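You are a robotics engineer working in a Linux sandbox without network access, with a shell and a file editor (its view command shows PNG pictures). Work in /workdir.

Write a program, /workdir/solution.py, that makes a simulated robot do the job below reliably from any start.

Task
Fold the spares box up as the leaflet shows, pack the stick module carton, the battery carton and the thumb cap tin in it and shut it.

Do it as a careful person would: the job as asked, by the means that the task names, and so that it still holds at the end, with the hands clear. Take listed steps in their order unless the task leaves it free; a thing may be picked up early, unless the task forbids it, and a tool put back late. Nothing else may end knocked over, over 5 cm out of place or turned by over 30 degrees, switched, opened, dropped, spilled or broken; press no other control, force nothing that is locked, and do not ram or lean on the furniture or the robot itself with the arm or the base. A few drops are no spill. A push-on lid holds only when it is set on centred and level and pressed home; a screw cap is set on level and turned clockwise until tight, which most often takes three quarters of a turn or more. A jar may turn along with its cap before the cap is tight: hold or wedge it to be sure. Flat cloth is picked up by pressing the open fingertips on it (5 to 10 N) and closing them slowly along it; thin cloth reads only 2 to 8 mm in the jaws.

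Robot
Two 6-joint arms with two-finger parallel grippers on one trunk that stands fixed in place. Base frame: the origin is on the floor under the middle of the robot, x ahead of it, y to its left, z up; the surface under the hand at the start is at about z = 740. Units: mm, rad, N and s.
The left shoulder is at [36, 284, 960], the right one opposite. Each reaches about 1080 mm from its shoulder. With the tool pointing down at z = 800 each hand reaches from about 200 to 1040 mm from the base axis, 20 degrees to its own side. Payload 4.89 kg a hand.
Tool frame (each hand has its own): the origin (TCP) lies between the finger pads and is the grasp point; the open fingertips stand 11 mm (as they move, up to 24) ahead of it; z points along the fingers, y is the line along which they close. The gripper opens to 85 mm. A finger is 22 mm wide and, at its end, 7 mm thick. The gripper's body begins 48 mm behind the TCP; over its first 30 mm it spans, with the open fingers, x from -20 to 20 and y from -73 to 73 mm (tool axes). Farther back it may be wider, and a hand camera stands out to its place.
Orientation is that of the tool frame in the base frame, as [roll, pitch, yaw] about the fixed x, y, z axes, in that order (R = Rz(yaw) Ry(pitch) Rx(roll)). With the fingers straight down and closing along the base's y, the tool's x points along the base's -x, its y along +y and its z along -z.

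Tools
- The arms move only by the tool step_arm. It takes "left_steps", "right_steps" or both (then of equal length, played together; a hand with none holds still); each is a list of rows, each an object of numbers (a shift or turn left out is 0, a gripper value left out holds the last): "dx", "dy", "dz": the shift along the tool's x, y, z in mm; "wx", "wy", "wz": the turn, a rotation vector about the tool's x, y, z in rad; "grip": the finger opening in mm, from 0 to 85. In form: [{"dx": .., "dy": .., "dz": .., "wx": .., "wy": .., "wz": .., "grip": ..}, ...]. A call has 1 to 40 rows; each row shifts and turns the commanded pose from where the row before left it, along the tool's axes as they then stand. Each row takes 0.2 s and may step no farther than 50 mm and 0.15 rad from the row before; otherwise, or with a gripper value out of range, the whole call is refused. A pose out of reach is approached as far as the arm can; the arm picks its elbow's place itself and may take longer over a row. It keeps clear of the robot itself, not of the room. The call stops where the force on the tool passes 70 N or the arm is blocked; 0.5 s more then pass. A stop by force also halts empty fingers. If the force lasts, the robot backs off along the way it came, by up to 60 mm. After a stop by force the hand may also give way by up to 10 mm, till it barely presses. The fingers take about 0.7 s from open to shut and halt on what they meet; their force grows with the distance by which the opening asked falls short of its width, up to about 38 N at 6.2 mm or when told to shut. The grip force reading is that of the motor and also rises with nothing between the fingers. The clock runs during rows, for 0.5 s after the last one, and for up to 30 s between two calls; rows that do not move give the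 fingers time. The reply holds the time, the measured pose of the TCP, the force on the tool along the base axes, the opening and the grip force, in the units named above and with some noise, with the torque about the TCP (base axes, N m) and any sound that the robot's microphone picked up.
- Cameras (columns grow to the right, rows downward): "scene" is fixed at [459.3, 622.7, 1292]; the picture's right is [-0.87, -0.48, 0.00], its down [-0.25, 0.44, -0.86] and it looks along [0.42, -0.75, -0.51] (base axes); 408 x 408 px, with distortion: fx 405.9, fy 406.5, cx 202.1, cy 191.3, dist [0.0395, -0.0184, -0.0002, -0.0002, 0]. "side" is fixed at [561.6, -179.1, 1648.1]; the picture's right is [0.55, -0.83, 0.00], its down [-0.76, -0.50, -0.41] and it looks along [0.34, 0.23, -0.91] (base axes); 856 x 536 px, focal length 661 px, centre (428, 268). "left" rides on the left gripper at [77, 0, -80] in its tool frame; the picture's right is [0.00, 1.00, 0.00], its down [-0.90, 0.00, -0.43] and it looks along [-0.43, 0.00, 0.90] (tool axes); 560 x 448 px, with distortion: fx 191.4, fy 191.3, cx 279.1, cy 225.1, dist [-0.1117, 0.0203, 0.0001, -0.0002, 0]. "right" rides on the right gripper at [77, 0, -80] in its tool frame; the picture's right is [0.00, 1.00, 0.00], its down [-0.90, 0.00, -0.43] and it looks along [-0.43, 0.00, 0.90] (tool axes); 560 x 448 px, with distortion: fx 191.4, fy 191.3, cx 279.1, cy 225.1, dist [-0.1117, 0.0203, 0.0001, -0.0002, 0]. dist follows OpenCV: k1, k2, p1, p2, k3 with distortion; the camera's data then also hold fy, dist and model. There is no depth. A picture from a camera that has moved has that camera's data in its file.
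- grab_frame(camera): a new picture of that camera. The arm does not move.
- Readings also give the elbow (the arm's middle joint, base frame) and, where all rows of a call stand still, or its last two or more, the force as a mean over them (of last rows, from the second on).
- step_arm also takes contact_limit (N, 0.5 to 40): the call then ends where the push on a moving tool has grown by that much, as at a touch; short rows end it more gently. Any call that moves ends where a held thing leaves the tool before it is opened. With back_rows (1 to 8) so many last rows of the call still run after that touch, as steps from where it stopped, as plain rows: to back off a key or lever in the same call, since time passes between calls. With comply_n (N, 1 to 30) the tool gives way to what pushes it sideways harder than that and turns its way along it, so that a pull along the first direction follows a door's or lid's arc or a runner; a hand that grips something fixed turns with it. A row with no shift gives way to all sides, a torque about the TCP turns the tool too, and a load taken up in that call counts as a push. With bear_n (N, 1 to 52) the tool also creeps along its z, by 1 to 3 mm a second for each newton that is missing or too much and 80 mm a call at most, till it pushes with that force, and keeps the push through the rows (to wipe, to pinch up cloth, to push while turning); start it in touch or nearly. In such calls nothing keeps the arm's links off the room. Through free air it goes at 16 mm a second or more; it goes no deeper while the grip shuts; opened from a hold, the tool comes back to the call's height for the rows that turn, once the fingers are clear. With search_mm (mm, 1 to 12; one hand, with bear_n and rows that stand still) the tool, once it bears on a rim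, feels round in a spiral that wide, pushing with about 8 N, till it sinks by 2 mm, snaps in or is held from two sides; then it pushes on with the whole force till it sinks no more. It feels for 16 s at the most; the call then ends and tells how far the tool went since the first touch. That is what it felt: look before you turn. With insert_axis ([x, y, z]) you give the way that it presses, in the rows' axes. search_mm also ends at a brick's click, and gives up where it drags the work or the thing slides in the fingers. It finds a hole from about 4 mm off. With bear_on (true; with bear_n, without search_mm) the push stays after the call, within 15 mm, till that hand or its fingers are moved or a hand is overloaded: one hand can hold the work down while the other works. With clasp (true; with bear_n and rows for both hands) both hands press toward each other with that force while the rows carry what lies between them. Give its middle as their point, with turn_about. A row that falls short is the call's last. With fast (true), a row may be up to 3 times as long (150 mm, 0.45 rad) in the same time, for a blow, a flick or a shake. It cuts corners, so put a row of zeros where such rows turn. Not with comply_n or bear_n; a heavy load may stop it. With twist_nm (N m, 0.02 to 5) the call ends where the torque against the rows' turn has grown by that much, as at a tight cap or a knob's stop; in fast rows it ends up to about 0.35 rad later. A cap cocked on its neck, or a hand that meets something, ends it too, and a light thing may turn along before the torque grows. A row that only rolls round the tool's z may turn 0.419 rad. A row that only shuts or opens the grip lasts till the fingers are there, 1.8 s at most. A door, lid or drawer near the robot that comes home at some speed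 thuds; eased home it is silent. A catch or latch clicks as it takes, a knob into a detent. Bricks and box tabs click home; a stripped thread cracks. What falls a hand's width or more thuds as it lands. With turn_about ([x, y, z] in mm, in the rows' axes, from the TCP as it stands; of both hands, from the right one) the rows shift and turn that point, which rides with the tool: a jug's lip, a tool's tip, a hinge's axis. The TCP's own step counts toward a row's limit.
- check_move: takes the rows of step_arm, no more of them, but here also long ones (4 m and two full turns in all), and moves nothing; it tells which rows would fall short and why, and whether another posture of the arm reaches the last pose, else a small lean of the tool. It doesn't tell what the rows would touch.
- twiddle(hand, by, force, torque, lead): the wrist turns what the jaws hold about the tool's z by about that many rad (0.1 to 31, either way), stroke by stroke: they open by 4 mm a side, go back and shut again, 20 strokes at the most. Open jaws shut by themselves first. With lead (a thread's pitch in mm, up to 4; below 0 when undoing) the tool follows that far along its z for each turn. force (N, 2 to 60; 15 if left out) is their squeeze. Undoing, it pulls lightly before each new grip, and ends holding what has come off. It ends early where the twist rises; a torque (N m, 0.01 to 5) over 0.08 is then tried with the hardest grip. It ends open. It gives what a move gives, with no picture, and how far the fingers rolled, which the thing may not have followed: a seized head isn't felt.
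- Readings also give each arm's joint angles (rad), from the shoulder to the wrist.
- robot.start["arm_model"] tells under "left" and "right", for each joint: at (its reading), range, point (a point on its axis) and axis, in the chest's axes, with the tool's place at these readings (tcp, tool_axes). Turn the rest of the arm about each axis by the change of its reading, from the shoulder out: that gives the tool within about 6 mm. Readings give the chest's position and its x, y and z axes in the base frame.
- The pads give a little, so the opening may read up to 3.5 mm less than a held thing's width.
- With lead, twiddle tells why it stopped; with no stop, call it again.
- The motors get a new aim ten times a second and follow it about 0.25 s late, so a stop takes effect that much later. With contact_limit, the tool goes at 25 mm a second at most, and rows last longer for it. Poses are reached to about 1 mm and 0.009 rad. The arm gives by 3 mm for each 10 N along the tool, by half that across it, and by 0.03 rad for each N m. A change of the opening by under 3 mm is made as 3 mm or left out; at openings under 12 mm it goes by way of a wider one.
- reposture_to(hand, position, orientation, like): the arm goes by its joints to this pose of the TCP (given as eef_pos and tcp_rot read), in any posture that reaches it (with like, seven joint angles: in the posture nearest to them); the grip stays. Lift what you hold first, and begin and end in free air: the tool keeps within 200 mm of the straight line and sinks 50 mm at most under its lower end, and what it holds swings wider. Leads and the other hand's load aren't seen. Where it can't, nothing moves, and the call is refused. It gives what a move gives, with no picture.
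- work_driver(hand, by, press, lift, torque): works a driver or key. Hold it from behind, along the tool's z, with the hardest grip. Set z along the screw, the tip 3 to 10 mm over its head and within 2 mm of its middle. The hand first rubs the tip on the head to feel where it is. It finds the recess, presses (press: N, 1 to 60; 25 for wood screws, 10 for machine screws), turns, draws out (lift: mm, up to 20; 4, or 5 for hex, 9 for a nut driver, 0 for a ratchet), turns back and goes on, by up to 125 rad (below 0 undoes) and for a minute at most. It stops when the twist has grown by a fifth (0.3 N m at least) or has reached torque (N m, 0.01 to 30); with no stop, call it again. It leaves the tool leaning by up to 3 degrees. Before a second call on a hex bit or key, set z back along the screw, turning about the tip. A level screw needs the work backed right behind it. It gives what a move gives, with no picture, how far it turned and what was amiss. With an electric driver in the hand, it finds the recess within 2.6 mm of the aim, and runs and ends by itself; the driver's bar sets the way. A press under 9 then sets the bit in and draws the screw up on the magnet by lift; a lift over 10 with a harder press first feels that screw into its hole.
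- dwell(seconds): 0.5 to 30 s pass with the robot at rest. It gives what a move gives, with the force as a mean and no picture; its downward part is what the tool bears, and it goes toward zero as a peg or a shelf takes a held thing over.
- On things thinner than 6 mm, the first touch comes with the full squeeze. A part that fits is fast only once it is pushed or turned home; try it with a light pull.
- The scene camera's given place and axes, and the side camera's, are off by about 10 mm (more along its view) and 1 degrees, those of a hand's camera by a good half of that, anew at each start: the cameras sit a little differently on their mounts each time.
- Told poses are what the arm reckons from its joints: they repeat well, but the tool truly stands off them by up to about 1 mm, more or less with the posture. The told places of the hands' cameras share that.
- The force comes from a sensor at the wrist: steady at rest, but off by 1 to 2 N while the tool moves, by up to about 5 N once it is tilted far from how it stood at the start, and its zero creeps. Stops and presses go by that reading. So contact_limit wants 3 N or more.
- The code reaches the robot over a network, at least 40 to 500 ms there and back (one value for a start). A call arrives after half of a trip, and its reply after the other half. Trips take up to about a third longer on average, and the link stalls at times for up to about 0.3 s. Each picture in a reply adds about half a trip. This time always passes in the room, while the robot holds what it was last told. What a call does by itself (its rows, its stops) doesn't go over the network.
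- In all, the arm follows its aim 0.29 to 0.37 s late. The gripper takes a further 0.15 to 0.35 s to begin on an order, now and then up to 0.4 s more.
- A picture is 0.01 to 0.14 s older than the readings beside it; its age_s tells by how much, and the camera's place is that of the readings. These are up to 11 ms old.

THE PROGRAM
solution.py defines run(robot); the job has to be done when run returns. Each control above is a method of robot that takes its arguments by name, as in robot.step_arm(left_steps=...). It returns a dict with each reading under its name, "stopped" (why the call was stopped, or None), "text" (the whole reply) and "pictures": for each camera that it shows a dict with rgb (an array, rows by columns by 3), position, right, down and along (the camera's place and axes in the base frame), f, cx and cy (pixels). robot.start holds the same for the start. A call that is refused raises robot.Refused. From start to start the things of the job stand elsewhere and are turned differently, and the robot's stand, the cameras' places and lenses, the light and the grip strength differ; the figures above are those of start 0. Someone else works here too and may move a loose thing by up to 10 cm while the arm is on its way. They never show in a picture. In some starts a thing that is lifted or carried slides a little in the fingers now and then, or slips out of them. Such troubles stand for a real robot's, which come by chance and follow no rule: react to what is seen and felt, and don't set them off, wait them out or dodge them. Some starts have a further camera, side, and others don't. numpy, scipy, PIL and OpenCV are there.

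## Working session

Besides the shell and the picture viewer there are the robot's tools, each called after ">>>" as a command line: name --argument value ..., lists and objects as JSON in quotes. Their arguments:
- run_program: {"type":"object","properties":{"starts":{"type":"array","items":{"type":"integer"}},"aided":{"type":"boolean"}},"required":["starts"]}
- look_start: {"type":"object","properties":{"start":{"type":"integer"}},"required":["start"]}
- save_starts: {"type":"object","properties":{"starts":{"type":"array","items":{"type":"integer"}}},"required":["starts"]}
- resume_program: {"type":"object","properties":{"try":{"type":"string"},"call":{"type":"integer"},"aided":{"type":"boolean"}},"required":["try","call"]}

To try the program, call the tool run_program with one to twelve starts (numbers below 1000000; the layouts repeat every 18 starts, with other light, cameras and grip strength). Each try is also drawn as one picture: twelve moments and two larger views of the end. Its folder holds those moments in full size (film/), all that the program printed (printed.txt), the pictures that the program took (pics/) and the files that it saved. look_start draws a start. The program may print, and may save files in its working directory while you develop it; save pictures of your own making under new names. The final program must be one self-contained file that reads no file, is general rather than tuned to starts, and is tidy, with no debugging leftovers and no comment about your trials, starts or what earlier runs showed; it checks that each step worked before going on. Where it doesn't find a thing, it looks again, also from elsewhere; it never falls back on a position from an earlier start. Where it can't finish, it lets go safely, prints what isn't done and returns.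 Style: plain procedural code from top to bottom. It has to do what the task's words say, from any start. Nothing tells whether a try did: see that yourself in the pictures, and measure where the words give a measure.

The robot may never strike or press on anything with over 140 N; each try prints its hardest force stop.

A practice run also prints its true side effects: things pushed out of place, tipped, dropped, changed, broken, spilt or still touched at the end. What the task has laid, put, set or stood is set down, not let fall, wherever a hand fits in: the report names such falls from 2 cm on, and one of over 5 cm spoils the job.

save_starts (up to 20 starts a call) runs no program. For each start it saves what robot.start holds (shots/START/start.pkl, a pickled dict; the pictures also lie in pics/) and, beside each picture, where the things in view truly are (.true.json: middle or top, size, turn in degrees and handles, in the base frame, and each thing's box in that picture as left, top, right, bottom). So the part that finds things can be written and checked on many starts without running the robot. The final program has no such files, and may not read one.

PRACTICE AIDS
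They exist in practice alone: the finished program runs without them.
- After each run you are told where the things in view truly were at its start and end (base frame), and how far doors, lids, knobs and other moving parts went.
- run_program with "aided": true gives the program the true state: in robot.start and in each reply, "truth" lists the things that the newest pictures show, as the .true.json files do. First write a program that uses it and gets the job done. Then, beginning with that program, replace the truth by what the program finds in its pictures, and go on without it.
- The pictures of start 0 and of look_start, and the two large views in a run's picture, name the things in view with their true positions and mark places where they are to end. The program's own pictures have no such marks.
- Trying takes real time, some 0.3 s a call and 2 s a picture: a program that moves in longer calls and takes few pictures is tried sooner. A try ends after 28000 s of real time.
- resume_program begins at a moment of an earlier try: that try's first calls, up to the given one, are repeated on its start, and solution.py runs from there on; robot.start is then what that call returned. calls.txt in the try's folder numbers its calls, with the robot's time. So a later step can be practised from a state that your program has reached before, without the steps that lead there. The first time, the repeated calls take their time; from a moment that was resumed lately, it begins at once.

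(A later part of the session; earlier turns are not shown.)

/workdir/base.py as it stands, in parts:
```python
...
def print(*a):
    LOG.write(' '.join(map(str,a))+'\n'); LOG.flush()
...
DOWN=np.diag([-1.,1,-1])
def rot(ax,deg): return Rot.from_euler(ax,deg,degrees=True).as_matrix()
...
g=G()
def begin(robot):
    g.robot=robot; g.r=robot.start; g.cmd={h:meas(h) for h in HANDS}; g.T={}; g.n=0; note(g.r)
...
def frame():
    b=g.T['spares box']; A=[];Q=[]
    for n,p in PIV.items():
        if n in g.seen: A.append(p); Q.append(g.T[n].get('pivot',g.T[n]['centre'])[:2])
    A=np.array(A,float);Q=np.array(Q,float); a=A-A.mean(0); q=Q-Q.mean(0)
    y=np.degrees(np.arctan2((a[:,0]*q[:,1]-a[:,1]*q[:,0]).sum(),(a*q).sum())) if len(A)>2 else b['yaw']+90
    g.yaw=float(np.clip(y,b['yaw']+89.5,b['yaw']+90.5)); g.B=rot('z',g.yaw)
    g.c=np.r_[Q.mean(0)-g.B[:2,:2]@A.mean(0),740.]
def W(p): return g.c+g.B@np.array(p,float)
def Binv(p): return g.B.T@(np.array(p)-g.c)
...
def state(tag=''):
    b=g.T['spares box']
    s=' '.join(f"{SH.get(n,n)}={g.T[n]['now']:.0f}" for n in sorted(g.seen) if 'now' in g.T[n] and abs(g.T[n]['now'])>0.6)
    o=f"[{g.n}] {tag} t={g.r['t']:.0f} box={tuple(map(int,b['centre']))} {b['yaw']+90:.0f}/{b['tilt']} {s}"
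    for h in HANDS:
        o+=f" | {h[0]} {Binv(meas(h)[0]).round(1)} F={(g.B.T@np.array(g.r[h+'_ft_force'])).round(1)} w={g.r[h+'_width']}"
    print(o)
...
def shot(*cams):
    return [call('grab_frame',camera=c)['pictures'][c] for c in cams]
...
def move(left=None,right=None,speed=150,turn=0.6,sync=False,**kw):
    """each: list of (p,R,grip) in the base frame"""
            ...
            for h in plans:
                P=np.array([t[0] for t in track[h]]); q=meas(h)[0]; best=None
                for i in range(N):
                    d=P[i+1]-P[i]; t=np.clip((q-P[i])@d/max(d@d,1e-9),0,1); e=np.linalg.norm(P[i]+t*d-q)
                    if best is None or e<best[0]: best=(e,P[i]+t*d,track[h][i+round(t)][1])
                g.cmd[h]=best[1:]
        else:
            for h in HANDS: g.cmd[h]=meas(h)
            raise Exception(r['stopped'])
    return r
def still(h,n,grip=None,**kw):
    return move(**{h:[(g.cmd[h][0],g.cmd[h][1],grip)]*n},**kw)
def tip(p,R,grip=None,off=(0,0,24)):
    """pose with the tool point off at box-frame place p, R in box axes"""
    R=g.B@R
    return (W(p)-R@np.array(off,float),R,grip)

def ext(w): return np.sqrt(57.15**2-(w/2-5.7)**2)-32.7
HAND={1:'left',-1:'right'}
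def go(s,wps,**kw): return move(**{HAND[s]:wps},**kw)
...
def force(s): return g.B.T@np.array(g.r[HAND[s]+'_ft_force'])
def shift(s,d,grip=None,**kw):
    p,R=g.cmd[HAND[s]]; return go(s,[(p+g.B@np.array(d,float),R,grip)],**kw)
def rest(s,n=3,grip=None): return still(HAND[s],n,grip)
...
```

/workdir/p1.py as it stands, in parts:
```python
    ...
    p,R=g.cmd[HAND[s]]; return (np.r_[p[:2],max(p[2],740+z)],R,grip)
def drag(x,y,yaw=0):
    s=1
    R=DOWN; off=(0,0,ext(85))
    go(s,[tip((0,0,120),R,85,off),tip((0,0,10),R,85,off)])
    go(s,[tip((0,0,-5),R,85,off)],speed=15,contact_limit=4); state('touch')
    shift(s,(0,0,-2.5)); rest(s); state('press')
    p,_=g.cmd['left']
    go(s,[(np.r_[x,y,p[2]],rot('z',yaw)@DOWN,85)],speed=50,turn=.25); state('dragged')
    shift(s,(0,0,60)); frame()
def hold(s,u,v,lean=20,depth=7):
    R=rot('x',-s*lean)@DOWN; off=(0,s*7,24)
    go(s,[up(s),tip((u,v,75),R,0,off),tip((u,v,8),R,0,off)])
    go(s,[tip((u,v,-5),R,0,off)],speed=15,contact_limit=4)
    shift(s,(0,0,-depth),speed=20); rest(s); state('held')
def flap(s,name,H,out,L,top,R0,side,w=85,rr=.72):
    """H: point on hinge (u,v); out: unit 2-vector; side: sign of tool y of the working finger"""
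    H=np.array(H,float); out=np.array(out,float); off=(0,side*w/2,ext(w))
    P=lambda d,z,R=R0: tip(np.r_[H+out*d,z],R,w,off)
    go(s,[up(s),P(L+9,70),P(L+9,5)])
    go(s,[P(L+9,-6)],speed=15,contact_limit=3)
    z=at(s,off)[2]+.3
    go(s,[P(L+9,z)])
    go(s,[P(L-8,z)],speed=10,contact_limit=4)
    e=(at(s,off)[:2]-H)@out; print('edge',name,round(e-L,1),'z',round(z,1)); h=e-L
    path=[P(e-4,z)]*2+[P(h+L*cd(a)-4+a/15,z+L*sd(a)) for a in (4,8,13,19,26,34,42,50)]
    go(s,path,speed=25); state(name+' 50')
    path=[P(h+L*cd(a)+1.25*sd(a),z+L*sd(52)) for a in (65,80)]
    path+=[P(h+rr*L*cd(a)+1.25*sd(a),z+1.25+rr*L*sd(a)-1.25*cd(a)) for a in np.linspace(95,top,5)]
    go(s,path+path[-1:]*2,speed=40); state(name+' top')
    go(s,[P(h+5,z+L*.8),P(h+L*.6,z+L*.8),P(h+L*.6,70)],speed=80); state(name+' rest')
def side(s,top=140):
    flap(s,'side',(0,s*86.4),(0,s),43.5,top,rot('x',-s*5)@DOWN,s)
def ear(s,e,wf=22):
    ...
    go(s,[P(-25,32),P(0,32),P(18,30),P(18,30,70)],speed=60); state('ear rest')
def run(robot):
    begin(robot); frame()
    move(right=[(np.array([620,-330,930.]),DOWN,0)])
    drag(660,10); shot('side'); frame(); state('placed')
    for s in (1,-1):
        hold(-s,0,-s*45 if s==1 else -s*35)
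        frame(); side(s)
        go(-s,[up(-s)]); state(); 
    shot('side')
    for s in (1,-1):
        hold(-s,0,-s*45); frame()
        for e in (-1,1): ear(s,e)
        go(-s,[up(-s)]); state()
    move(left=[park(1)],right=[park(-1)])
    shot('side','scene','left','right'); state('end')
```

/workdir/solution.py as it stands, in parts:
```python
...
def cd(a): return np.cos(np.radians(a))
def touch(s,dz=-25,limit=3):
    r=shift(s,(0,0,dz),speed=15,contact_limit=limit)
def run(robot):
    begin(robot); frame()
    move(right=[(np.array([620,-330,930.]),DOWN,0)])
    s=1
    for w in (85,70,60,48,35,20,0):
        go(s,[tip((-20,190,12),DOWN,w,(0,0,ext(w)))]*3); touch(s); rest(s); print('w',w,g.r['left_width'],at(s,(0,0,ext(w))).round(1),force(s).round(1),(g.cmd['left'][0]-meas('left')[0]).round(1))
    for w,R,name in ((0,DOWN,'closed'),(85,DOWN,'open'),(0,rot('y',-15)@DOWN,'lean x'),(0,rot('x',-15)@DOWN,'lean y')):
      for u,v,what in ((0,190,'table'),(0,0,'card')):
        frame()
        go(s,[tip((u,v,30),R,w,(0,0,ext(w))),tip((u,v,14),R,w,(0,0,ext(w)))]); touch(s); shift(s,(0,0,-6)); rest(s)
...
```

```bash
cd /workdir
python3 - <<'EOF'
s=open('base.py').read()
s=s.replace("-32.7","-33.5")
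s=s.replace("""            raise Exception(r['stopped'])""","""            if 'left the tool' not in r['stopped']: raise Exception(r['stopped'])
            if not kw: return move(**{h:w[-1:] for h,w in plans.items()},speed=speed,turn=turn)""")
s+='''
def touch(s,dz=-25,limit=3):
    return shift(s,(0,0,dz),speed=15,contact_limit=limit)
def park(s,grip=None):
    return tip((-20,s*230,130),DOWN,grip)
def up(s,z=95,grip=None):
    p,R=g.cmd[HAND[s]]; return (np.r_[p[:2],max(p[2],740+z)],R,grip)
def away(s,v=150):
    p,R,_=up(s); q=Binv(p); q[1]=s*max(s*q[1],v); go(s,[(p,R,None),(W(q),R,None)])
def SIDEWAYS(s): return rot('z',-s*90)@DOWN
'''
open('base.py','w').write(s)
s=open('p1.py').read()
a=s.index('def flap(')
s='''def drag(x,y,yaw=0):
    s=1; R=DOWN; off=(0,0,ext(85))
    for k in range(5):
        frame(); d=np.array([x,y])-g.c[:2]; a=yaw-g.yaw
        print('drag err',d.round(1),round(a,1))
        if np.abs(d).max()<4 and abs(a)<2: break
        k=min(1/.62,110/np.linalg.norm(d))
        go(s,[tip((45,0,40),R,85,off),tip((45,0,8),R,85,off)])
        touch(s); shift(s,(0,0,-5))
        p,R0=g.cmd['left']; c=W((45,0,0)); c1=np.r_[x,y,740]+rot('z',yaw)@np.array([45.,0,0])
        go(s,[(p+(c1-c)*k,rot('z',a*k)@R0,85)],speed=50,turn=.25)
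        shift(s,(0,0,30))
    away(s)
def hold(s,u,v,lean=15,N=25):
    R=rot('x',-s*lean)@SIDEWAYS(s); off=(11,0,ext(0))
    go(s,[up(s),tip((u,v,75),R,0,off),tip((u,v,8),R,0,off)])
    touch(s); shift(s,(0,0,-N/2),speed=30); rest(s); state('held')
'''+s[a:s.index('def run(')]
s=s.replace("side,w=85","side,w=60")
s+='''def run(robot):
    begin(robot); frame()
    move(right=[(np.array([620,-330,930.]),DOWN,0)])
    drag(660,10); shot('side'); frame(); state('placed')
    for s in (1,-1):
        hold(-s,0,-s*62 if s==1 else -s*55)
        frame(); side(s)
        away(s); away(-s); state(); 
    shot('side')
    for s in (1,-1):
        hold(-s,0,-s*50); frame()
        for e in (-1,1): ear(s,e)
        away(s); away(-s); state()
    move(left=[park(1)],right=[park(-1)])
    shot('scene','left','right','side'); state('end')
'''
open('p1.py','w').write(s)
EOF
cat base.py p1.py > solution.py
cat > L <<'EOF'
#!/bin/bash
cat $(ls -d /workdir/runs/* | tail -1)/log.txt
EOF
chmod +x L
```

```text
(no output)
```

>>> run_program --starts '[0]' --aided true

```text
start 0: the program ran to its end; ended at 215 s after 104 calls; force stops 0; side effects: none; picture: runs/009_start0/film.png
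truly, at the start (base frame, mm): spares box middle [751.0, 23.0, 741.0], turned -108.0 degrees; stick module carton middle [963.0, 133.0, 750.0], turned -105.0 degrees; spares box inside top [753.0, 22.0, 743.0], turned -108.0 degrees; battery carton middle [943.0, 207.0, 749.0], turned -95.0 degrees; thumb cap tin middle [1022.0, -175.0, 750.0], turned -63.0 degrees; spares box right side middle [718.0, -81.0, 741.0], turned to 0.0 degrees (shut 90.0, open 0.0); spares box inner wall middle [624.0, 63.0, 741.0], turned to -0.0 degrees (shut 90.0, open 0.0); spares box right front ear middle [637.0, -55.0, 741.0], turned to -0.0 degrees (shut 90.0, open 0.0); spares box left front ear middle [702.0, 151.0, 741.0], turned to -0.0 degrees (shut 90.0, open 0.0); spares box wall top middle [648.0, 55.0, 741.0], turned to -0.0 degrees (shut 90.0, open 0.0); spares box right back ear middle [797.0, -105.0, 741.0], turned to 0.0 degrees (shut 90.0, open 0.0); spares box front wall middle [672.0, 48.0, 741.0], turned to -0.0 degrees (shut 90.0, open 0.0); spares box right lid wing middle [878.0, -120.0, 741.0], turned to 0.0 degrees (shut 90.0, open 0.0); spares box left side middle [784.0, 126.0, 741.0], turned to 0.0 degrees (shut 90.0, open 0.0); spares box back wall middle [830.0, -2.0, 741.0], turned to -0.0 degrees (shut 90.0, open 0.0); spares box lid middle [905.0, -26.0, 741.0], turned to -0.0 degrees (shut 90.0, open 0.0)
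truly, at the end (base frame, mm): spares box middle [660.0, 7.0, 741.0], turned -94.0 degrees; stick module carton middle [963.0, 133.0, 750.0], turned -105.0 degrees; spares box inside top [662.0, 7.0, 743.0], turned -94.0 degrees; battery carton middle [943.0, 207.0, 749.0], turned -95.0 degrees; thumb cap tin middle [1022.0, -175.0, 750.0], turned -63.0 degrees; spares box left side middle [668.0, 115.0, 742.0], turned to 0.3 degrees (shut 90.0, open 0.0); spares box right side middle [653.0, -101.0, 742.0], turned to 0.5 degrees (shut 90.0, open 0.0); spares box right front ear middle [568.0, -95.0, 742.0], turned to -0.0 degrees (shut 90.0, open 0.0); spares box left front ear middle [583.0, 121.0, 742.0], turned to 0.0 degrees (shut 90.0, open 0.0); spares box left back ear middle [750.0, 109.0, 742.0], turned to 0.3 degrees (shut 90.0, open 0.0); spares box right back ear middle [736.0, -106.0, 742.0], turned to 0.3 degrees (shut 90.0, open 0.0); spares box left lid wing middle [831.0, 94.0, 742.0], turned to 0.0 degrees (shut 90.0, open 0.0); spares box right lid wing middle [817.0, -101.0, 742.0], turned to 0.1 degrees (shut 90.0, open 0.0); blue lead middle [808.0, 414.0, 742.0]; spares box front wall middle [577.0, 13.0, 742.0], turned to -0.0 degrees (shut 90.0, open 0.0); spares box wall top middle [553.0, 14.0, 742.0], turned to -0.0 degrees (shut 90.0, open 0.0)
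truly, parts that move: spares box right side turns from 90 (shut) to 0 (open) degrees: 0 at the start, 0 to 0.5 on the way, 0.5 at the end; spares box inner wall turns from 90 (shut) to 0 (open) degrees: -0 at the start, -0 to -0 on the way, -0 at the end; spares box right front ear turns from 90 (shut) to 0 (open) degrees: -0 at the start, -0 to -0 on the way, -0 at the end; spares box left front ear turns from 90 (shut) to 0 (open) degrees: -0 at the start, -0 to -0 on the way, 0 at the end; spares box wall top turns from 90 (shut) to 0 (open) degrees: -0 at the start, -0 to -0 on the way, -0 at the end; spares box right back ear turns from 90 (shut) to 0 (open) degrees: 0 at the start, 0 to 0.3 on the way, 0.3 at the end; spares box front wall turns from 90 (shut) to 0 (open) degrees: -0 at the start, -0 to -0 on the way, -0 at the end; spares box right lid wing turns from 90 (shut) to 0 (open) degrees: 0 at the start, 0 to 0.1 on the way, 0.1 at the end
```

```bash
cd /workdir; ./L
```

```text
drag err [-91.  -12.6] 17.5
drag err [ 1.  -5.2] 4.6
drag err [ 1.2 -5. ] 4.7
drag err [ 1.6 -5. ] 4.5
drag err [ 1.6 -5. ] 4.4
[28] placed t=44 box=(658, 15, 741) -4/0  | l [ 48.4 150.4  94.6] F=[ 0.  -0.2  0.2] w=85.3 | r [ -12.6 -346.5  190.3] F=[-0.4 -0.3 -0.4] w=0.0
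[32] held t=54 box=(658, 15, 741) -4/0  | l [ 47.8 150.1  94.9] F=[-0.3 -0.3 -0.1] w=85.3 | r [ -0.1 -57.4  27.9] F=[-6.4 -2.3 25.3] w=0.0
edge side -3.7 z 0.7
[37] side 50 t=66 box=(659, 7, 742) -4/0  | l [-0.3 82.1 54.2] F=[-0.1  0.2 -0.5] w=60.5 | r [  0.4 -57.6  28.7] F=[-0.7  0.1  0. ] w=0.0
   ! hand gap 6.8
[38] side top t=68 box=(659, 7, 741) -4/0  | l [-0.2 31.9 43.4] F=[-0.   1.6  1. ] w=60.5 | r [  0.6 -57.9  28.6] F=[-0.2 -2.1  0.1] w=0.0
   ! hand gap 6.8
[39] side rest t=71 box=(659, 7, 741) -4/0  | l [-0.4 80.8 89.7] F=[-0.3 -0.4 -0.4] w=60.5 | r [  0.6 -57.5  28.6] F=[-0.2 -0.2  0.3] w=0.0
[41]  t=75 box=(659, 7, 741) -4/0  | l [ -0.4 150.5  93.9] F=[-0.3 -0.5 -0.3] w=60.5 | r [  -0.1 -150.7  107.6] F=[-0.7 -0.6 -1.1] w=0.0
[45] held t=84 box=(659, 7, 741) -4/0  | l [ 0.2 51.  27.4] F=[-7.5  0.8 25.5] w=0.0 | r [  -0.7 -150.5  107.4] F=[-0.3 -0.5  0. ] w=0.0
edge side -8.1 z 7.0
[50] side 50 t=99 box=(659, 7, 741) -4/0  | l [ 0.2 58.2 27.4] F=[-5.8  0.5 25.4] w=0.0 | r [  0.6 -77.4  72.9] F=[-0.3 -0.3 -1. ] w=60.1
   ! hand gap 4.2
[51] side top t=102 box=(659, 7, 741) -4/0  | l [ 0.3 58.6 27.3] F=[-5.1  3.5 25.1] w=0.0 | r [  0.8 -28.2  62.7] F=[-1.6 -6.7  3.5] w=60.1
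   ! hand gap 4.2
[52] side rest t=104 box=(659, 7, 741) -4/0  | l [ 0.2 58.1 27.3] F=[-4.9  1.4 24.5] w=0.0 | r [  0.5 -76.6 102.6] F=[-0.4  0.2 -0.1] w=60.1
[54]  t=108 box=(659, 7, 741) -4/0  | l [ -1.3 151.2  94.9] F=[-0.3 -0.2 -0.7] w=0.0 | r [   0.4 -149.7  106. ] F=[-0.6  0.1  0.4] w=60.1
[59] held t=119 box=(659, 7, 741) -4/0  | l [ -1.5 150.9  95. ] F=[-0.2 -0.4 -0.5] w=0.0 | r [  1.1 -45.1  27.8] F=[-6.8 -3.1 26.9] w=0.0
[61] ear 70 t=126 box=(660, 7, 741) -4/0  | l [-75.5  83.4  35.4] F=[-0.6  0.1  0. ] w=48.1 | r [  1.  -45.3  27.8] F=[-4.7 -1.2 26.6] w=0.0
[62] ear 120 t=128 box=(660, 7, 741) -4/0  | l [-29.3  83.4  34.4] F=[-0.5  0.3  0. ] w=48.1 | r [  1.  -45.3  27.8] F=[-4.3 -1.2 26.7] w=0.0
[64] ear top t=131 box=(660, 7, 741) -4/0  | l [-18.4  77.5  37.1] F=[-0.1  0.5  0.4] w=21.6 | r [  1.1 -45.3  27.8] F=[-4.  -1.4 26.4] w=0.0
[67] ear rest t=138 box=(660, 7, 741) -4/0  | l [-76.5  81.5  90.2] F=[-0.3  0.2 -0.2] w=47.7 | r [  1.2 -45.3  27.8] F=[-3.8 -1.5 26.5] w=0.0
[69] ear 70 t=144 box=(660, 7, 741) -4/0  | l [73.5 83.4 33.6] F=[0.3 0.1 0.1] w=47.7 | r [  1.2 -45.   27.7] F=[-4.  -1.2 26.1] w=0.0
[70] ear 120 t=146 box=(660, 7, 741) -4/0  | l [28.  83.4 34.2] F=[-0.   0.3  0.3] w=47.7 | r [  1.2 -45.   27.7] F=[-3.7 -1.1 26. ] w=0.0
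[72] ear top t=149 box=(660, 7, 741) -4/0  | l [17.4 77.9 36.3] F=[ 0.3  0.  -0.1] w=21.6 | r [  1.3 -45.   27.7] F=[-3.8 -1.2 26.2] w=0.0
[75] ear rest t=155 box=(660, 7, 741) -4/0  | l [76.1 80.9 89.7] F=[ 0.2  0.  -0.2] w=48.3 | r [  1.4 -45.   27.7] F=[-3.5 -1.3 26.5] w=0.0
[77]  t=159 box=(660, 7, 741) -4/0  | l [ 76.5 151.   93.6] F=[-0.1 -0.1  0.2] w=48.3 | r [  -0.1 -150.4   95. ] F=[-0.5 -1.   0.4] w=0.0
[81] held t=169 box=(660, 7, 741) -4/0  | l [-0.1 45.8 27.4] F=[-8.2  0.9 25.6] w=0.0 | r [  -0.6 -150.3   95.2] F=[-0.2 -0.3  0.8] w=0.0
[83] ear 70 t=176 box=(660, 7, 741) -4/0  | l [-0.5 46.  27.4] F=[-6.9  0.3 25.6] w=0.0 | r [-74.8 -83.   35. ] F=[ 0.  -0.6  0. ] w=48.1
[84] ear 120 t=178 box=(660, 7, 741) -4/0  | l [-0.4 46.  27.4] F=[-6.9  0.7 25.2] w=0.0 | r [-28.3 -83.5  34.8] F=[-0.3  0.5  0.3] w=48.1
[86] ear top t=181 box=(660, 7, 741) -4/0  | l [-0.3 45.9 27.4] F=[-6.8  0.3 25.3] w=0.0 | r [-17.3 -77.6  37.3] F=[-0.6 -0.1 -0.6] w=22.1
[89] ear rest t=188 box=(661, 7, 741) -4/0  | l [-0.  46.  27.3] F=[-6.1  0.6 24.6] w=0.0 | r [-77.  -80.9  90.1] F=[ 0.3 -0.6 -0.3] w=48.1
[91] ear 70 t=193 box=(661, 7, 741) -4/0  | l [ 0.1 46.  27.3] F=[-5.7  0.3 24.9] w=0.0 | r [ 74.3 -83.4  36. ] F=[ 0.1 -0.4  0.1] w=48.1
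[92] ear 120 t=195 box=(661, 7, 741) -4/0  | l [ 0.2 46.  27.3] F=[-5.5  0.3 25. ] w=0.0 | r [ 28.  -82.9  35.1] F=[ 0.1 -0.6 -0.7] w=48.1
[94] ear top t=198 box=(661, 7, 741) -4/0  | l [ 0.2 46.  27.3] F=[-5.4  0.1 24.9] w=0.0 | r [ 17.6 -77.5  38.2] F=[-0.3 -0.6 -0.1] w=21.6
[97] ear rest t=205 box=(661, 7, 741) -4/0  | l [ 0.3 45.9 27.3] F=[-5.1  0.4 24.7] w=0.0 | r [ 76.3 -81.6  91.5] F=[-1.2 -0.5 -0.5] w=48.7
[99]  t=209 box=(660, 7, 741) -4/0  | l [ -0.8 150.8  94.9] F=[-0.4 -0.6 -0.5] w=0.0 | r [  76.  -150.8   95.7] F=[-0.3 -0.3  0.4] w=48.7
[104] end t=213 box=(660, 7, 741) -4/0  | l [-19.4 231.  153.9] F=[-0.2 -0.3  0.1] w=0.0 | r [ -20.9 -230.3  154. ] F=[-1.1 -0.3 -0.3] w=48.3
```

```bash
cd /workdir
cat > e2.py <<'EOF'
def run(robot):
    begin(robot); frame()
    move(right=[(np.array([620,-330,930.]),DOWN,0)])
    s=1; sg=1
    for w,R,name,dep,sp in ((85,DOWN,'open',5,50),(85,DOWN,'open light',2,50),(85,DOWN,'open hard',11,50),(85,DOWN,'open fast',5,150),(85,DOWN,'open slow',5,12),(0,DOWN,'closed',5,50),(0,rot('y',-20)@DOWN,'lean x',5,50),(0,rot('x',-20)@DOWN,'lean y',5,50),(85,rot('y',-20)@DOWN,'open lean x',5,50)):
      o=name
      for d,a in (((-30*sg,0,0),0),((0,30*sg,0),0),((0,0,0),15*sg)):
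        if a and not w: continue
        frame()
        go(s,[tip((10,0,25),R,w,(0,0,ext(w))),tip((10,0,12),R,w,(0,0,ext(w)))]); touch(s); shift(s,(0,0,-dep))
        c0=g.c.copy(); y0=g.yaw; f0=force(s); p,R0=g.cmd['left']
        c=W((10,0,0)); Z=rot('z',a)
        go(s,[(c+Z@(p-c)+g.B@np.array(d,float),Z@R0,w)],speed=sp,turn=sp/200); frame()
        o+=f" | F{force(s).round(1)} box {(g.B.T@(g.c-c0)).round(0)[:2]} {g.yaw-y0:.0f}"
        shift(s,(0,0,20))
      print(sg,o); sg=-sg
    frame()
    R=rot('x',-15)@SIDEWAYS(1); off=(11,0,ext(0))
    go(s,[tip((0,50,30),R,0,off),tip((0,50,6),R,0,off)]); state()
    still('left',6,bear_n=25,bear_on=True,insert_axis=[float(x) for x in g.cmd['left'][1].T@[0,0,-1]],sync=True); state(); print(g.r['text'])
EOF
cat base.py e2.py > solution.py
```

```text
(no output)
```

>>> run_program --starts '[3]' --aided true

```text
start 3: the program ran to its end; ended at 203 s after 126 calls; force stops 0; side effects: spares box is still touched; picture: runs/010_start3/film.png
truly, at the start (base frame, mm): spares box middle [789.0, 7.0, 741.0], turned -98.0 degrees; stick module carton middle [833.0, 188.0, 750.0], turned -65.0 degrees; spares box inside top [791.0, 7.0, 743.0], turned -98.0 degrees; battery carton middle [960.0, 176.0, 749.0], turned -92.0 degrees; thumb cap tin middle [866.0, -169.0, 750.0], turned -83.0 degrees; spares box right front ear middle [691.0, -89.0, 741.0], turned to -0.0 degrees (shut 90.0, open 0.0); spares box right side middle [775.0, -100.0, 741.0], turned to 0.0 degrees (shut 90.0, open 0.0); polishing cloth middle [883.0, -466.0, 762.0], its own corners [[820.0, -409.0, 746.0], [797.0, -496.0, 743.0], [939.0, -435.0, 745.0], [926.0, -403.0, 748.0]], 26% lying open; blue lead middle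 [808.0, 414.0, 742.0]; spares box right back ear middle [857.0, -111.0, 741.0], turned to 0.0 degrees (shut 90.0, open 0.0); spares box left front ear middle [719.0, 125.0, 741.0], turned to -0.0 degrees (shut 90.0, open 0.0); spares box front wall middle [707.0, 18.0, 741.0], turned to -0.0 degrees (shut 90.0, open 0.0); spares box wall top middle [682.0, 21.0, 741.0], turned to -0.0 degrees (shut 90.0, open 0.0); spares box inner wall middle [658.0, 25.0, 741.0], turned to 0.0 degrees (shut 90.0, open 0.0); blue video plug middle [917.0, 369.0, 746.0], turned -90.0 degrees; spares box right lid wing middle [939.0, -111.0, 741.0], turned to 0.0 degrees (shut 90.0, open 0.0)
truly, at the end (base frame, mm): spares box middle [779.0, 36.0, 741.0], turned -99.0 degrees; stick module carton middle [835.0, 197.0, 750.0], turned -66.0 degrees; spares box inside top [781.0, 36.0, 743.0], turned -99.0 degrees; battery carton middle [960.0, 176.0, 749.0], turned -92.0 degrees; thumb cap tin middle [866.0, -169.0, 750.0], turned -83.0 degrees; spares box left side middle [796.0, 143.0, 742.0], turned to 0.4 degrees (shut 90.0, open 0.0); spares box front wall middle [697.0, 49.0, 742.0], turned to 0.0 degrees (shut 90.0, open 0.0); spares box back wall middle [861.0, 23.0, 741.0], turned to 0.1 degrees (shut 90.0, open 0.0); spares box left back ear middle [877.0, 130.0, 742.0], turned to 0.4 degrees (shut 90.0, open 0.0); spares box left front ear middle [711.0, 156.0, 742.0], turned to -0.0 degrees (shut 90.0, open 0.0); spares box wall top middle [672.0, 52.0, 742.0], turned to -0.0 degrees (shut 90.0, open 0.0); spares box inner wall middle [648.0, 56.0, 742.0], turned to -0.0 degrees (shut 90.0, open 0.0); spares box right side middle [762.0, -71.0, 742.0], turned to 0.3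 degrees (shut 90.0, open 0.0); spares box lid middle [938.0, 11.0, 742.0], turned to -0.0 degrees (shut 90.0, open 0.0); spares box left lid wing middle [956.0, 107.0, 742.0], turned to 0.1 degrees (shut 90.0, open 0.0); spares box right back ear middle [844.0, -83.0, 742.0], turned to 0.3 degrees (shut 90.0, open 0.0)
truly, parts that move: spares box right front ear turns from 90 (shut) to 0 (open) degrees: -0 at the start, -0 to -0 on the way, 0 at the end; spares box right side turns from 90 (shut) to 0 (open) degrees: 0 at the start, 0 to 0.3 on the way, 0.3 at the end; spares box right back ear turns from 90 (shut) to 0 (open) degrees: 0 at the start, 0 to 0.3 on the way, 0.3 at the end; spares box left front ear turns from 90 (shut) to 0 (open) degrees: -0 at the start, -0 to -0 on the way, -0 at the end; spares box front wall turns from 90 (shut) to 0 (open) degrees: -0 at the start, -0 to 0.3 on the way, 0 at the end; spares box wall top turns from 90 (shut) to 0 (open) degrees: -0 at the start, -0 to -0 on the way, -0 at the end; spares box inner wall turns from 90 (shut) to 0 (open) degrees: 0 at the start, 0 to 0 on the way, -0 at the end; spares box right lid wing turns from 90 (shut) to 0 (open) degrees: 0 at the start, 0 to 0 on the way, 0 at the end
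```

```bash
cd /workdir; ./L | grep -v '^left_\|^right_\|^chest'
```

```text
1 open | F[ 3.2 -0.4  7.7] box [-21.   1.] 0 | F[-0.4 -3.8  7.8] box [ 2. 20.] -1 | F[-0.   0.2  9. ] box [-0. -0.] 1
-1 open light | F[-2.9 -0.6  4.9] box [19. -0.] 1 | F[-0.2  2.1  5.1] box [  0. -14.] 1 | F[-0.7 -0.8  3.8] box [0. 0.] -0
   > stopped in row 1 (left hand): the held thing left the tool; the commanded pose is now the measured one
   > stopped in row 1 (left hand): the held thing left the tool; the commanded pose is now the measured one
   > stopped in row 1 (left hand): the held thing left the tool; the commanded pose is now the measured one
1 open hard | F[ 5.5 -0.3 13.6] box [-22.  -0.] -0 | F[ 0.2 -7.9 16.8] box [ 2. 21.] -2 | F[ 0.5  0.4 16. ] box [-0. -0.] 1
-1 open fast | F[-4.3 -0.4  8.2] box [23. -0.] 0 | F[0.5 3.6 8.1] box [  1. -18.] 1 | F[ 0.3 -1.9  8.7] box [-1. -0.] -0
1 open slow | F[ 3.4 -0.2  8.7] box [-25.  -0.] -0 | F[ 0.  -5.3  9.6] box [ 2. 23.] -1 | F[0.7 0.7 9.2] box [0. 0.] 0
-1 closed | F[-4.9 -1.   9.6] box [24. -0.] -0 | F[-0.8  3.8  9.4] box [  1. -20.] 1
1 lean x | F[ 3.1 -0.3  7.8] box [-18.   0.] -0 | F[-1.7 -4.2  7.9] box [ 2. 19.] -1
-1 lean y | F[-4.3 -0.2  8.5] box [26. -1.] -0 | F[0.  3.8 7.9] box [  1. -24.] 1
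1 open lean x | F[ 3.4 -0.1  9. ] box [-23.  -0.] 0 | F[-1.8 -4.   8.1] box [ 1. 20.] -1 | F[1.6 0.6 8.1] box [-1. -1.] 1
[125]  t=201 box=(779, 36, 741) -9/0  | l [-0.7 44.8 31.7] F=[ 0.3 -0.4 -0.1] w=0.0 | r [-101.5 -385.4  190. ] F=[ 0.5 -0.  -0.2] w=0.0
[126]  t=203 box=(779, 36, 741) -9/0  | l [-0.5 44.9 28.2] F=[-9.  -0.2 26.1] w=0.0 | r [-102.1 -385.6  190.7] F=[ 0.4 -0.  -0.1] w=0.0
t: 203.1
left joints allow a turn about the tool's z of: [1.396, -4.538]
```

```bash
cd /workdir
python3 - <<'EOF'
s=open('p1.py').read()
a=s.index('def flap(')
s='''def drag(x,y,yaw=0):
    off=(0,0,ext(0)); both=lambda f,**kw: move(left=f(1),right=f(-1),**kw)
    for k in range(5):
        frame(); d=np.array([x,y])-g.c[:2]; a=yaw-g.yaw
        print('drag err',d.round(1),round(a,1))
        if np.abs(d).max()<5 and abs(a)<2: break
        both(lambda s:[tip((20,s*108,40 if k else 120),DOWN,0,off),tip((20,s*108,5),DOWN,0,off)])
        both(lambda s:[tip((19,s*108,-3),DOWN,0,off)],speed=25)
        def to(s):
            p,R=g.cmd[HAND[s]]; c=W((20,s*108,0)); c1=np.r_[x,y,740]+rot('z',yaw)@np.array([20.,s*108,0]); e=c1-c; n=np.linalg.norm(e)
            return [(p+e*(1.08+2.5/max(n,2.5)),rot('z',a)@R,0)]
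        both(to,speed=30,turn=.25); state('dragged')
        both(lambda s:[up(s,50)])
    both(lambda s:[tip((0,s*150,70),SIDEWAYS(s),0,off)])
def hold(s,u,v,lean=15,N=25):
    R=rot('x',-s*lean)@SIDEWAYS(s); off=(11,0,ext(0))
    go(s,[up(s),tip((u,v,75),R,0,off),tip((u,v,6),R,0,off)])
    still(HAND[s],6,bear_n=N,bear_on=True,insert_axis=[float(x) for x in g.cmd[HAND[s]][1].T@[-.2,0,-.98]],sync=True); state('held')
'''+s[a:]
s=s.replace("    move(right=[(np.array([620,-330,930.]),DOWN,0)])\n","")
open('p1.py','w').write(s)
EOF
cat base.py p1.py > solution.py
```

```text
(no output)
```

>>> run_program --starts '[0]' --aided true

```text
start 0: the program crashed; ended at 97 s after 37 calls; force stops 1, the hardest at 70 N; side effects: spares box is still touched; spares box front is still touched; spares box left front ear is still touched; picture: runs/011_start0/film.png
truly, at the start (base frame, mm): spares box middle [751.0, 23.0, 741.0], turned -108.0 degrees; stick module carton middle [963.0, 133.0, 750.0], turned -105.0 degrees; spares box inside top [753.0, 22.0, 743.0], turned -108.0 degrees; battery carton middle [943.0, 207.0, 749.0], turned -95.0 degrees; thumb cap tin middle [1022.0, -175.0, 750.0], turned -63.0 degrees; spares box right side middle [718.0, -81.0, 741.0], turned to 0.0 degrees (shut 90.0, open 0.0); spares box inner wall middle [624.0, 63.0, 741.0], turned to -0.0 degrees (shut 90.0, open 0.0); spares box right front ear middle [637.0, -55.0, 741.0], turned to -0.0 degrees (shut 90.0, open 0.0); spares box left front ear middle [702.0, 151.0, 741.0], turned to -0.0 degrees (shut 90.0, open 0.0); spares box wall top middle [648.0, 55.0, 741.0], turned to -0.0 degrees (shut 90.0, open 0.0); spares box right back ear middle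 [797.0, -105.0, 741.0], turned to 0.0 degrees (shut 90.0, open 0.0); spares box front wall middle [672.0, 48.0, 741.0], turned to -0.0 degrees (shut 90.0, open 0.0); spares box right lid wing middle [878.0, -120.0, 741.0], turned to 0.0 degrees (shut 90.0, open 0.0); spares box left side middle [784.0, 126.0, 741.0], turned to 0.0 degrees (shut 90.0, open 0.0); spares box back wall middle [830.0, -2.0, 741.0], turned to -0.0 degrees (shut 90.0, open 0.0); spares box lid middle [905.0, -26.0, 741.0], turned to -0.0 degrees (shut 90.0, open 0.0)
truly, at the end (base frame, mm): spares box middle [665.0, 2.0, 742.0], turned -91.0 degrees; stick module carton middle [963.0, 133.0, 750.0], turned -105.0 degrees; spares box inside top [667.0, 2.0, 743.0], turned -91.0 degrees; battery carton middle [943.0, 207.0, 749.0], turned -95.0 degrees; thumb cap tin middle [1022.0, -175.0, 750.0], turned -63.0 degrees; spares box left front ear middle [581.0, 111.0, 741.0], turned to -0.9 degrees (shut 90.0, open 0.0); spares box right side middle [664.0, -106.0, 742.0], turned to 0.6 degrees (shut 90.0, open 0.0); spares box left side middle [666.0, 110.0, 742.0], turned to 0.7 degrees (shut 90.0, open 0.0); spares box front wall middle [582.0, 3.0, 741.0], turned to -1.1 degrees (shut 90.0, open 0.0); spares box back wall middle [748.0, 1.0, 742.0], turned to 0.1 degrees (shut 90.0, open 0.0); spares box wall top middle [557.0, 3.0, 741.0], turned to -0.0 degrees (shut 90.0, open 0.0); spares box right front ear middle [578.0, -105.0, 742.0], turned to 0.4 degrees (shut 90.0, open 0.0); spares box right back ear middle [746.0, -107.0, 742.0], turned to 0.3 degrees (shut 90.0, open 0.0); spares box inner wall middle [532.0, 3.0, 740.0], turned to -0.0 degrees (shut 90.0, open 0.0);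 spares box left back ear middle [749.0, 109.0, 742.0], turned to 0.4 degrees (shut 90.0, open 0.0); spares box lid middle [826.0, 0.0, 742.0], turned to -0.1 degrees (shut 90.0, open 0.0)
truly, parts that move: spares box right side turns from 90 (shut) to 0 (open) degrees: 0 at the start, -0.1 to 0.6 on the way, 0.6 at the end; spares box inner wall turns from 90 (shut) to 0 (open) degrees: -0 at the start, -0 to -0 on the way, -0 at the end; spares box right front ear turns from 90 (shut) to 0 (open) degrees: -0 at the start, -0 to 0.4 on the way, 0.4 at the end; spares box left front ear turns from 90 (shut) to 0 (open) degrees: -0 at the start, -1.4 to 0.2 on the way, -0.9 at the end; spares box wall top turns from 90 (shut) to 0 (open) degrees: -0 at the start, -0 to -0 on the way, -0 at the end; spares box right back ear turns from 90 (shut) to 0 (open) degrees: 0 at the start, 0 to 0.3 on the way, 0.3 at the end; spares box front wall turns from 90 (shut) to 0 (open) degrees: -0 at the start, -1.1 to -0 on the way, -1.1 at the end; spares box right lid wing turns from 90 (shut) to 0 (open) degrees: 0 at the start, 0 to 0 on the way, 0 at the end
Traceback (most recent call last):
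  File "solution.py", line 180, in run
    for e in (-1,1): ear(s,e)
                     ~~~^^^^^
  File "solution.py", line 165, in ear
    go(s,[P(34,5),P(28,20),P(16,28)],speed=50); state('ear 70')
    ~~^^^^^^^^^^^^^^^^^^^^^^^^^^^^^^^^^^^^^^^^
  File "solution.py", line 104, in go
    def go(s,wps,**kw): return move(**{HAND[s]:wps},**kw)
                               ~~~~^^^^^^^^^^^^^^^^^^^^^^
  File "solution.py", line 92, in move
    if 'left the tool' not in r['stopped']: raise Exception(r['stopped'])
                                            ^^^^^^^^^^^^^^^^^^^^^^^^^^^^^
Exception: stopped in row 8 (right hand): the force on the tool passed its limit at 70 N (the readings are from after the stop); the commanded pose is now the measured one
```

```bash
cd /workdir; ./L
```

```text
drag err [-91.  -12.6] 17.5
[3] dragged t=11 box=(670, 14, 741) -5/0  | l [-106.3   66.    26.1] F=[ 4.8  1.1 11.1] w=0.0 | r [ -37.4 -138.4   26.1] F=[ 3.   3.7 10.7] w=0.0
drag err [-9.2 -4. ] 5.4
[7] dragged t=17 box=(663, 10, 741) -2/0  | l [ -1.5 103.9  26. ] F=[5.2 0.6 9.9] w=0.0 | r [  21.1 -110.5   26. ] F=[-1.8  4.4 11. ] w=0.0
drag err [-2.8 -0.4] 1.3
[10] placed t=22 box=(663, 10, 742) -1/0  | l [ -0.1 149.7  93.7] F=[ 0.1 -0.2 -0.2] w=0.0 | r [   0.1 -149.7   93.9] F=[ 0.  -0.1  0.2] w=0.0
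[12] held t=27 box=(663, 10, 741) -1/0  | l [ -0.6 149.7  93.9] F=[ 0.  -0.1 -0.1] w=0.0 | r [ -1.4 -57.6  27.8] F=[-1.4 -1.3 27. ] w=0.0
edge side -0.8 z 0.9
[17] side 50 t=41 box=(663, 10, 741) -1/0 Ls=1 | l [-0.7 84.5 54.7] F=[-0.2  0.1 -0.2] w=60.1 | r [ -1.4 -57.6  27.8] F=[-1.2 -1.4 26.4] w=0.0
[18] side top t=44 box=(663, 10, 741) -1/0 Ls=1 | l [-0.6 34.  43.6] F=[ 0.1 -0.3  0. ] w=60.1 | r [ -1.4 -57.6  27.8] F=[-1.4 -1.6 26.6] w=0.0
[19] side rest t=47 box=(663, 10, 741) -1/0 Ls=1 | l [ 0.6 83.2 89.1] F=[-0.4 -0.  -0.4] w=60.1 | r [ -1.3 -57.6  27.8] F=[-0.8 -1.3 25.7] w=0.0
[21]  t=51 box=(663, 10, 741) -1/0 Ls=1 | l [  0.7 150.   93.2] F=[ 0.3 -0.1 -0.3] w=60.1 | r [  -4.1 -150.3   82.6] F=[-0.9 -0.  -0.3] w=0.0
[23] held t=59 box=(663, 10, 741) -1/0 Ls=1 | l [-0.9 50.1 27.4] F=[-2.8  1.9 25.9] w=0.0 | r [  -4.1 -150.    82.8] F=[-0.8  0.2 -0.3] w=0.0
edge side 8.2 z 0.6
[28] side 50 t=71 box=(663, 10, 741) -1/0 Ls=1 | l [-0.6 50.5 27.4] F=[-2.5  1.6 25.6] w=0.0 | r [ -2.6 -93.6  53.5] F=[-0.2 -0.5 -0.9] w=60.1
[29] side top t=74 box=(663, 10, 741) -1/0 Ls=1 | l [-0.6 50.4 27.4] F=[-2.7  1.7 25.9] w=0.0 | r [ -2.5 -43.1  41.9] F=[-0.5 -0.  -0.7] w=60.1
[30] side rest t=76 box=(663, 10, 741) -1/0 Ls=1 | l [-0.5 50.4 27.4] F=[-2.5  1.7 25.5] w=0.0 | r [ -2.5 -92.6  89.3] F=[ 0.   0.  -0.4] w=60.1
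[32]  t=81 box=(663, 10, 741) -1/0 Ls=1 | l [ -2.2 149.5  82.2] F=[-0.6 -0.6 -0.6] w=0.0 | r [  -1.8 -148.9   92.5] F=[-0.1 -0.3 -0.2] w=60.1
[35] held t=89 box=(663, 10, 741) -1/0 Ls=1 | l [ -2.7 149.7  82.6] F=[-0.6 -0.6 -0.2] w=0.0 | r [ -2.9 -45.6  27.8] F=[-1.8 -0.9 26.9] w=0.0
   > stopped in row 8 (right hand): the force on the tool passed its limit at 70 N (the readings are from after the stop); the commanded pose is now the measured one
```

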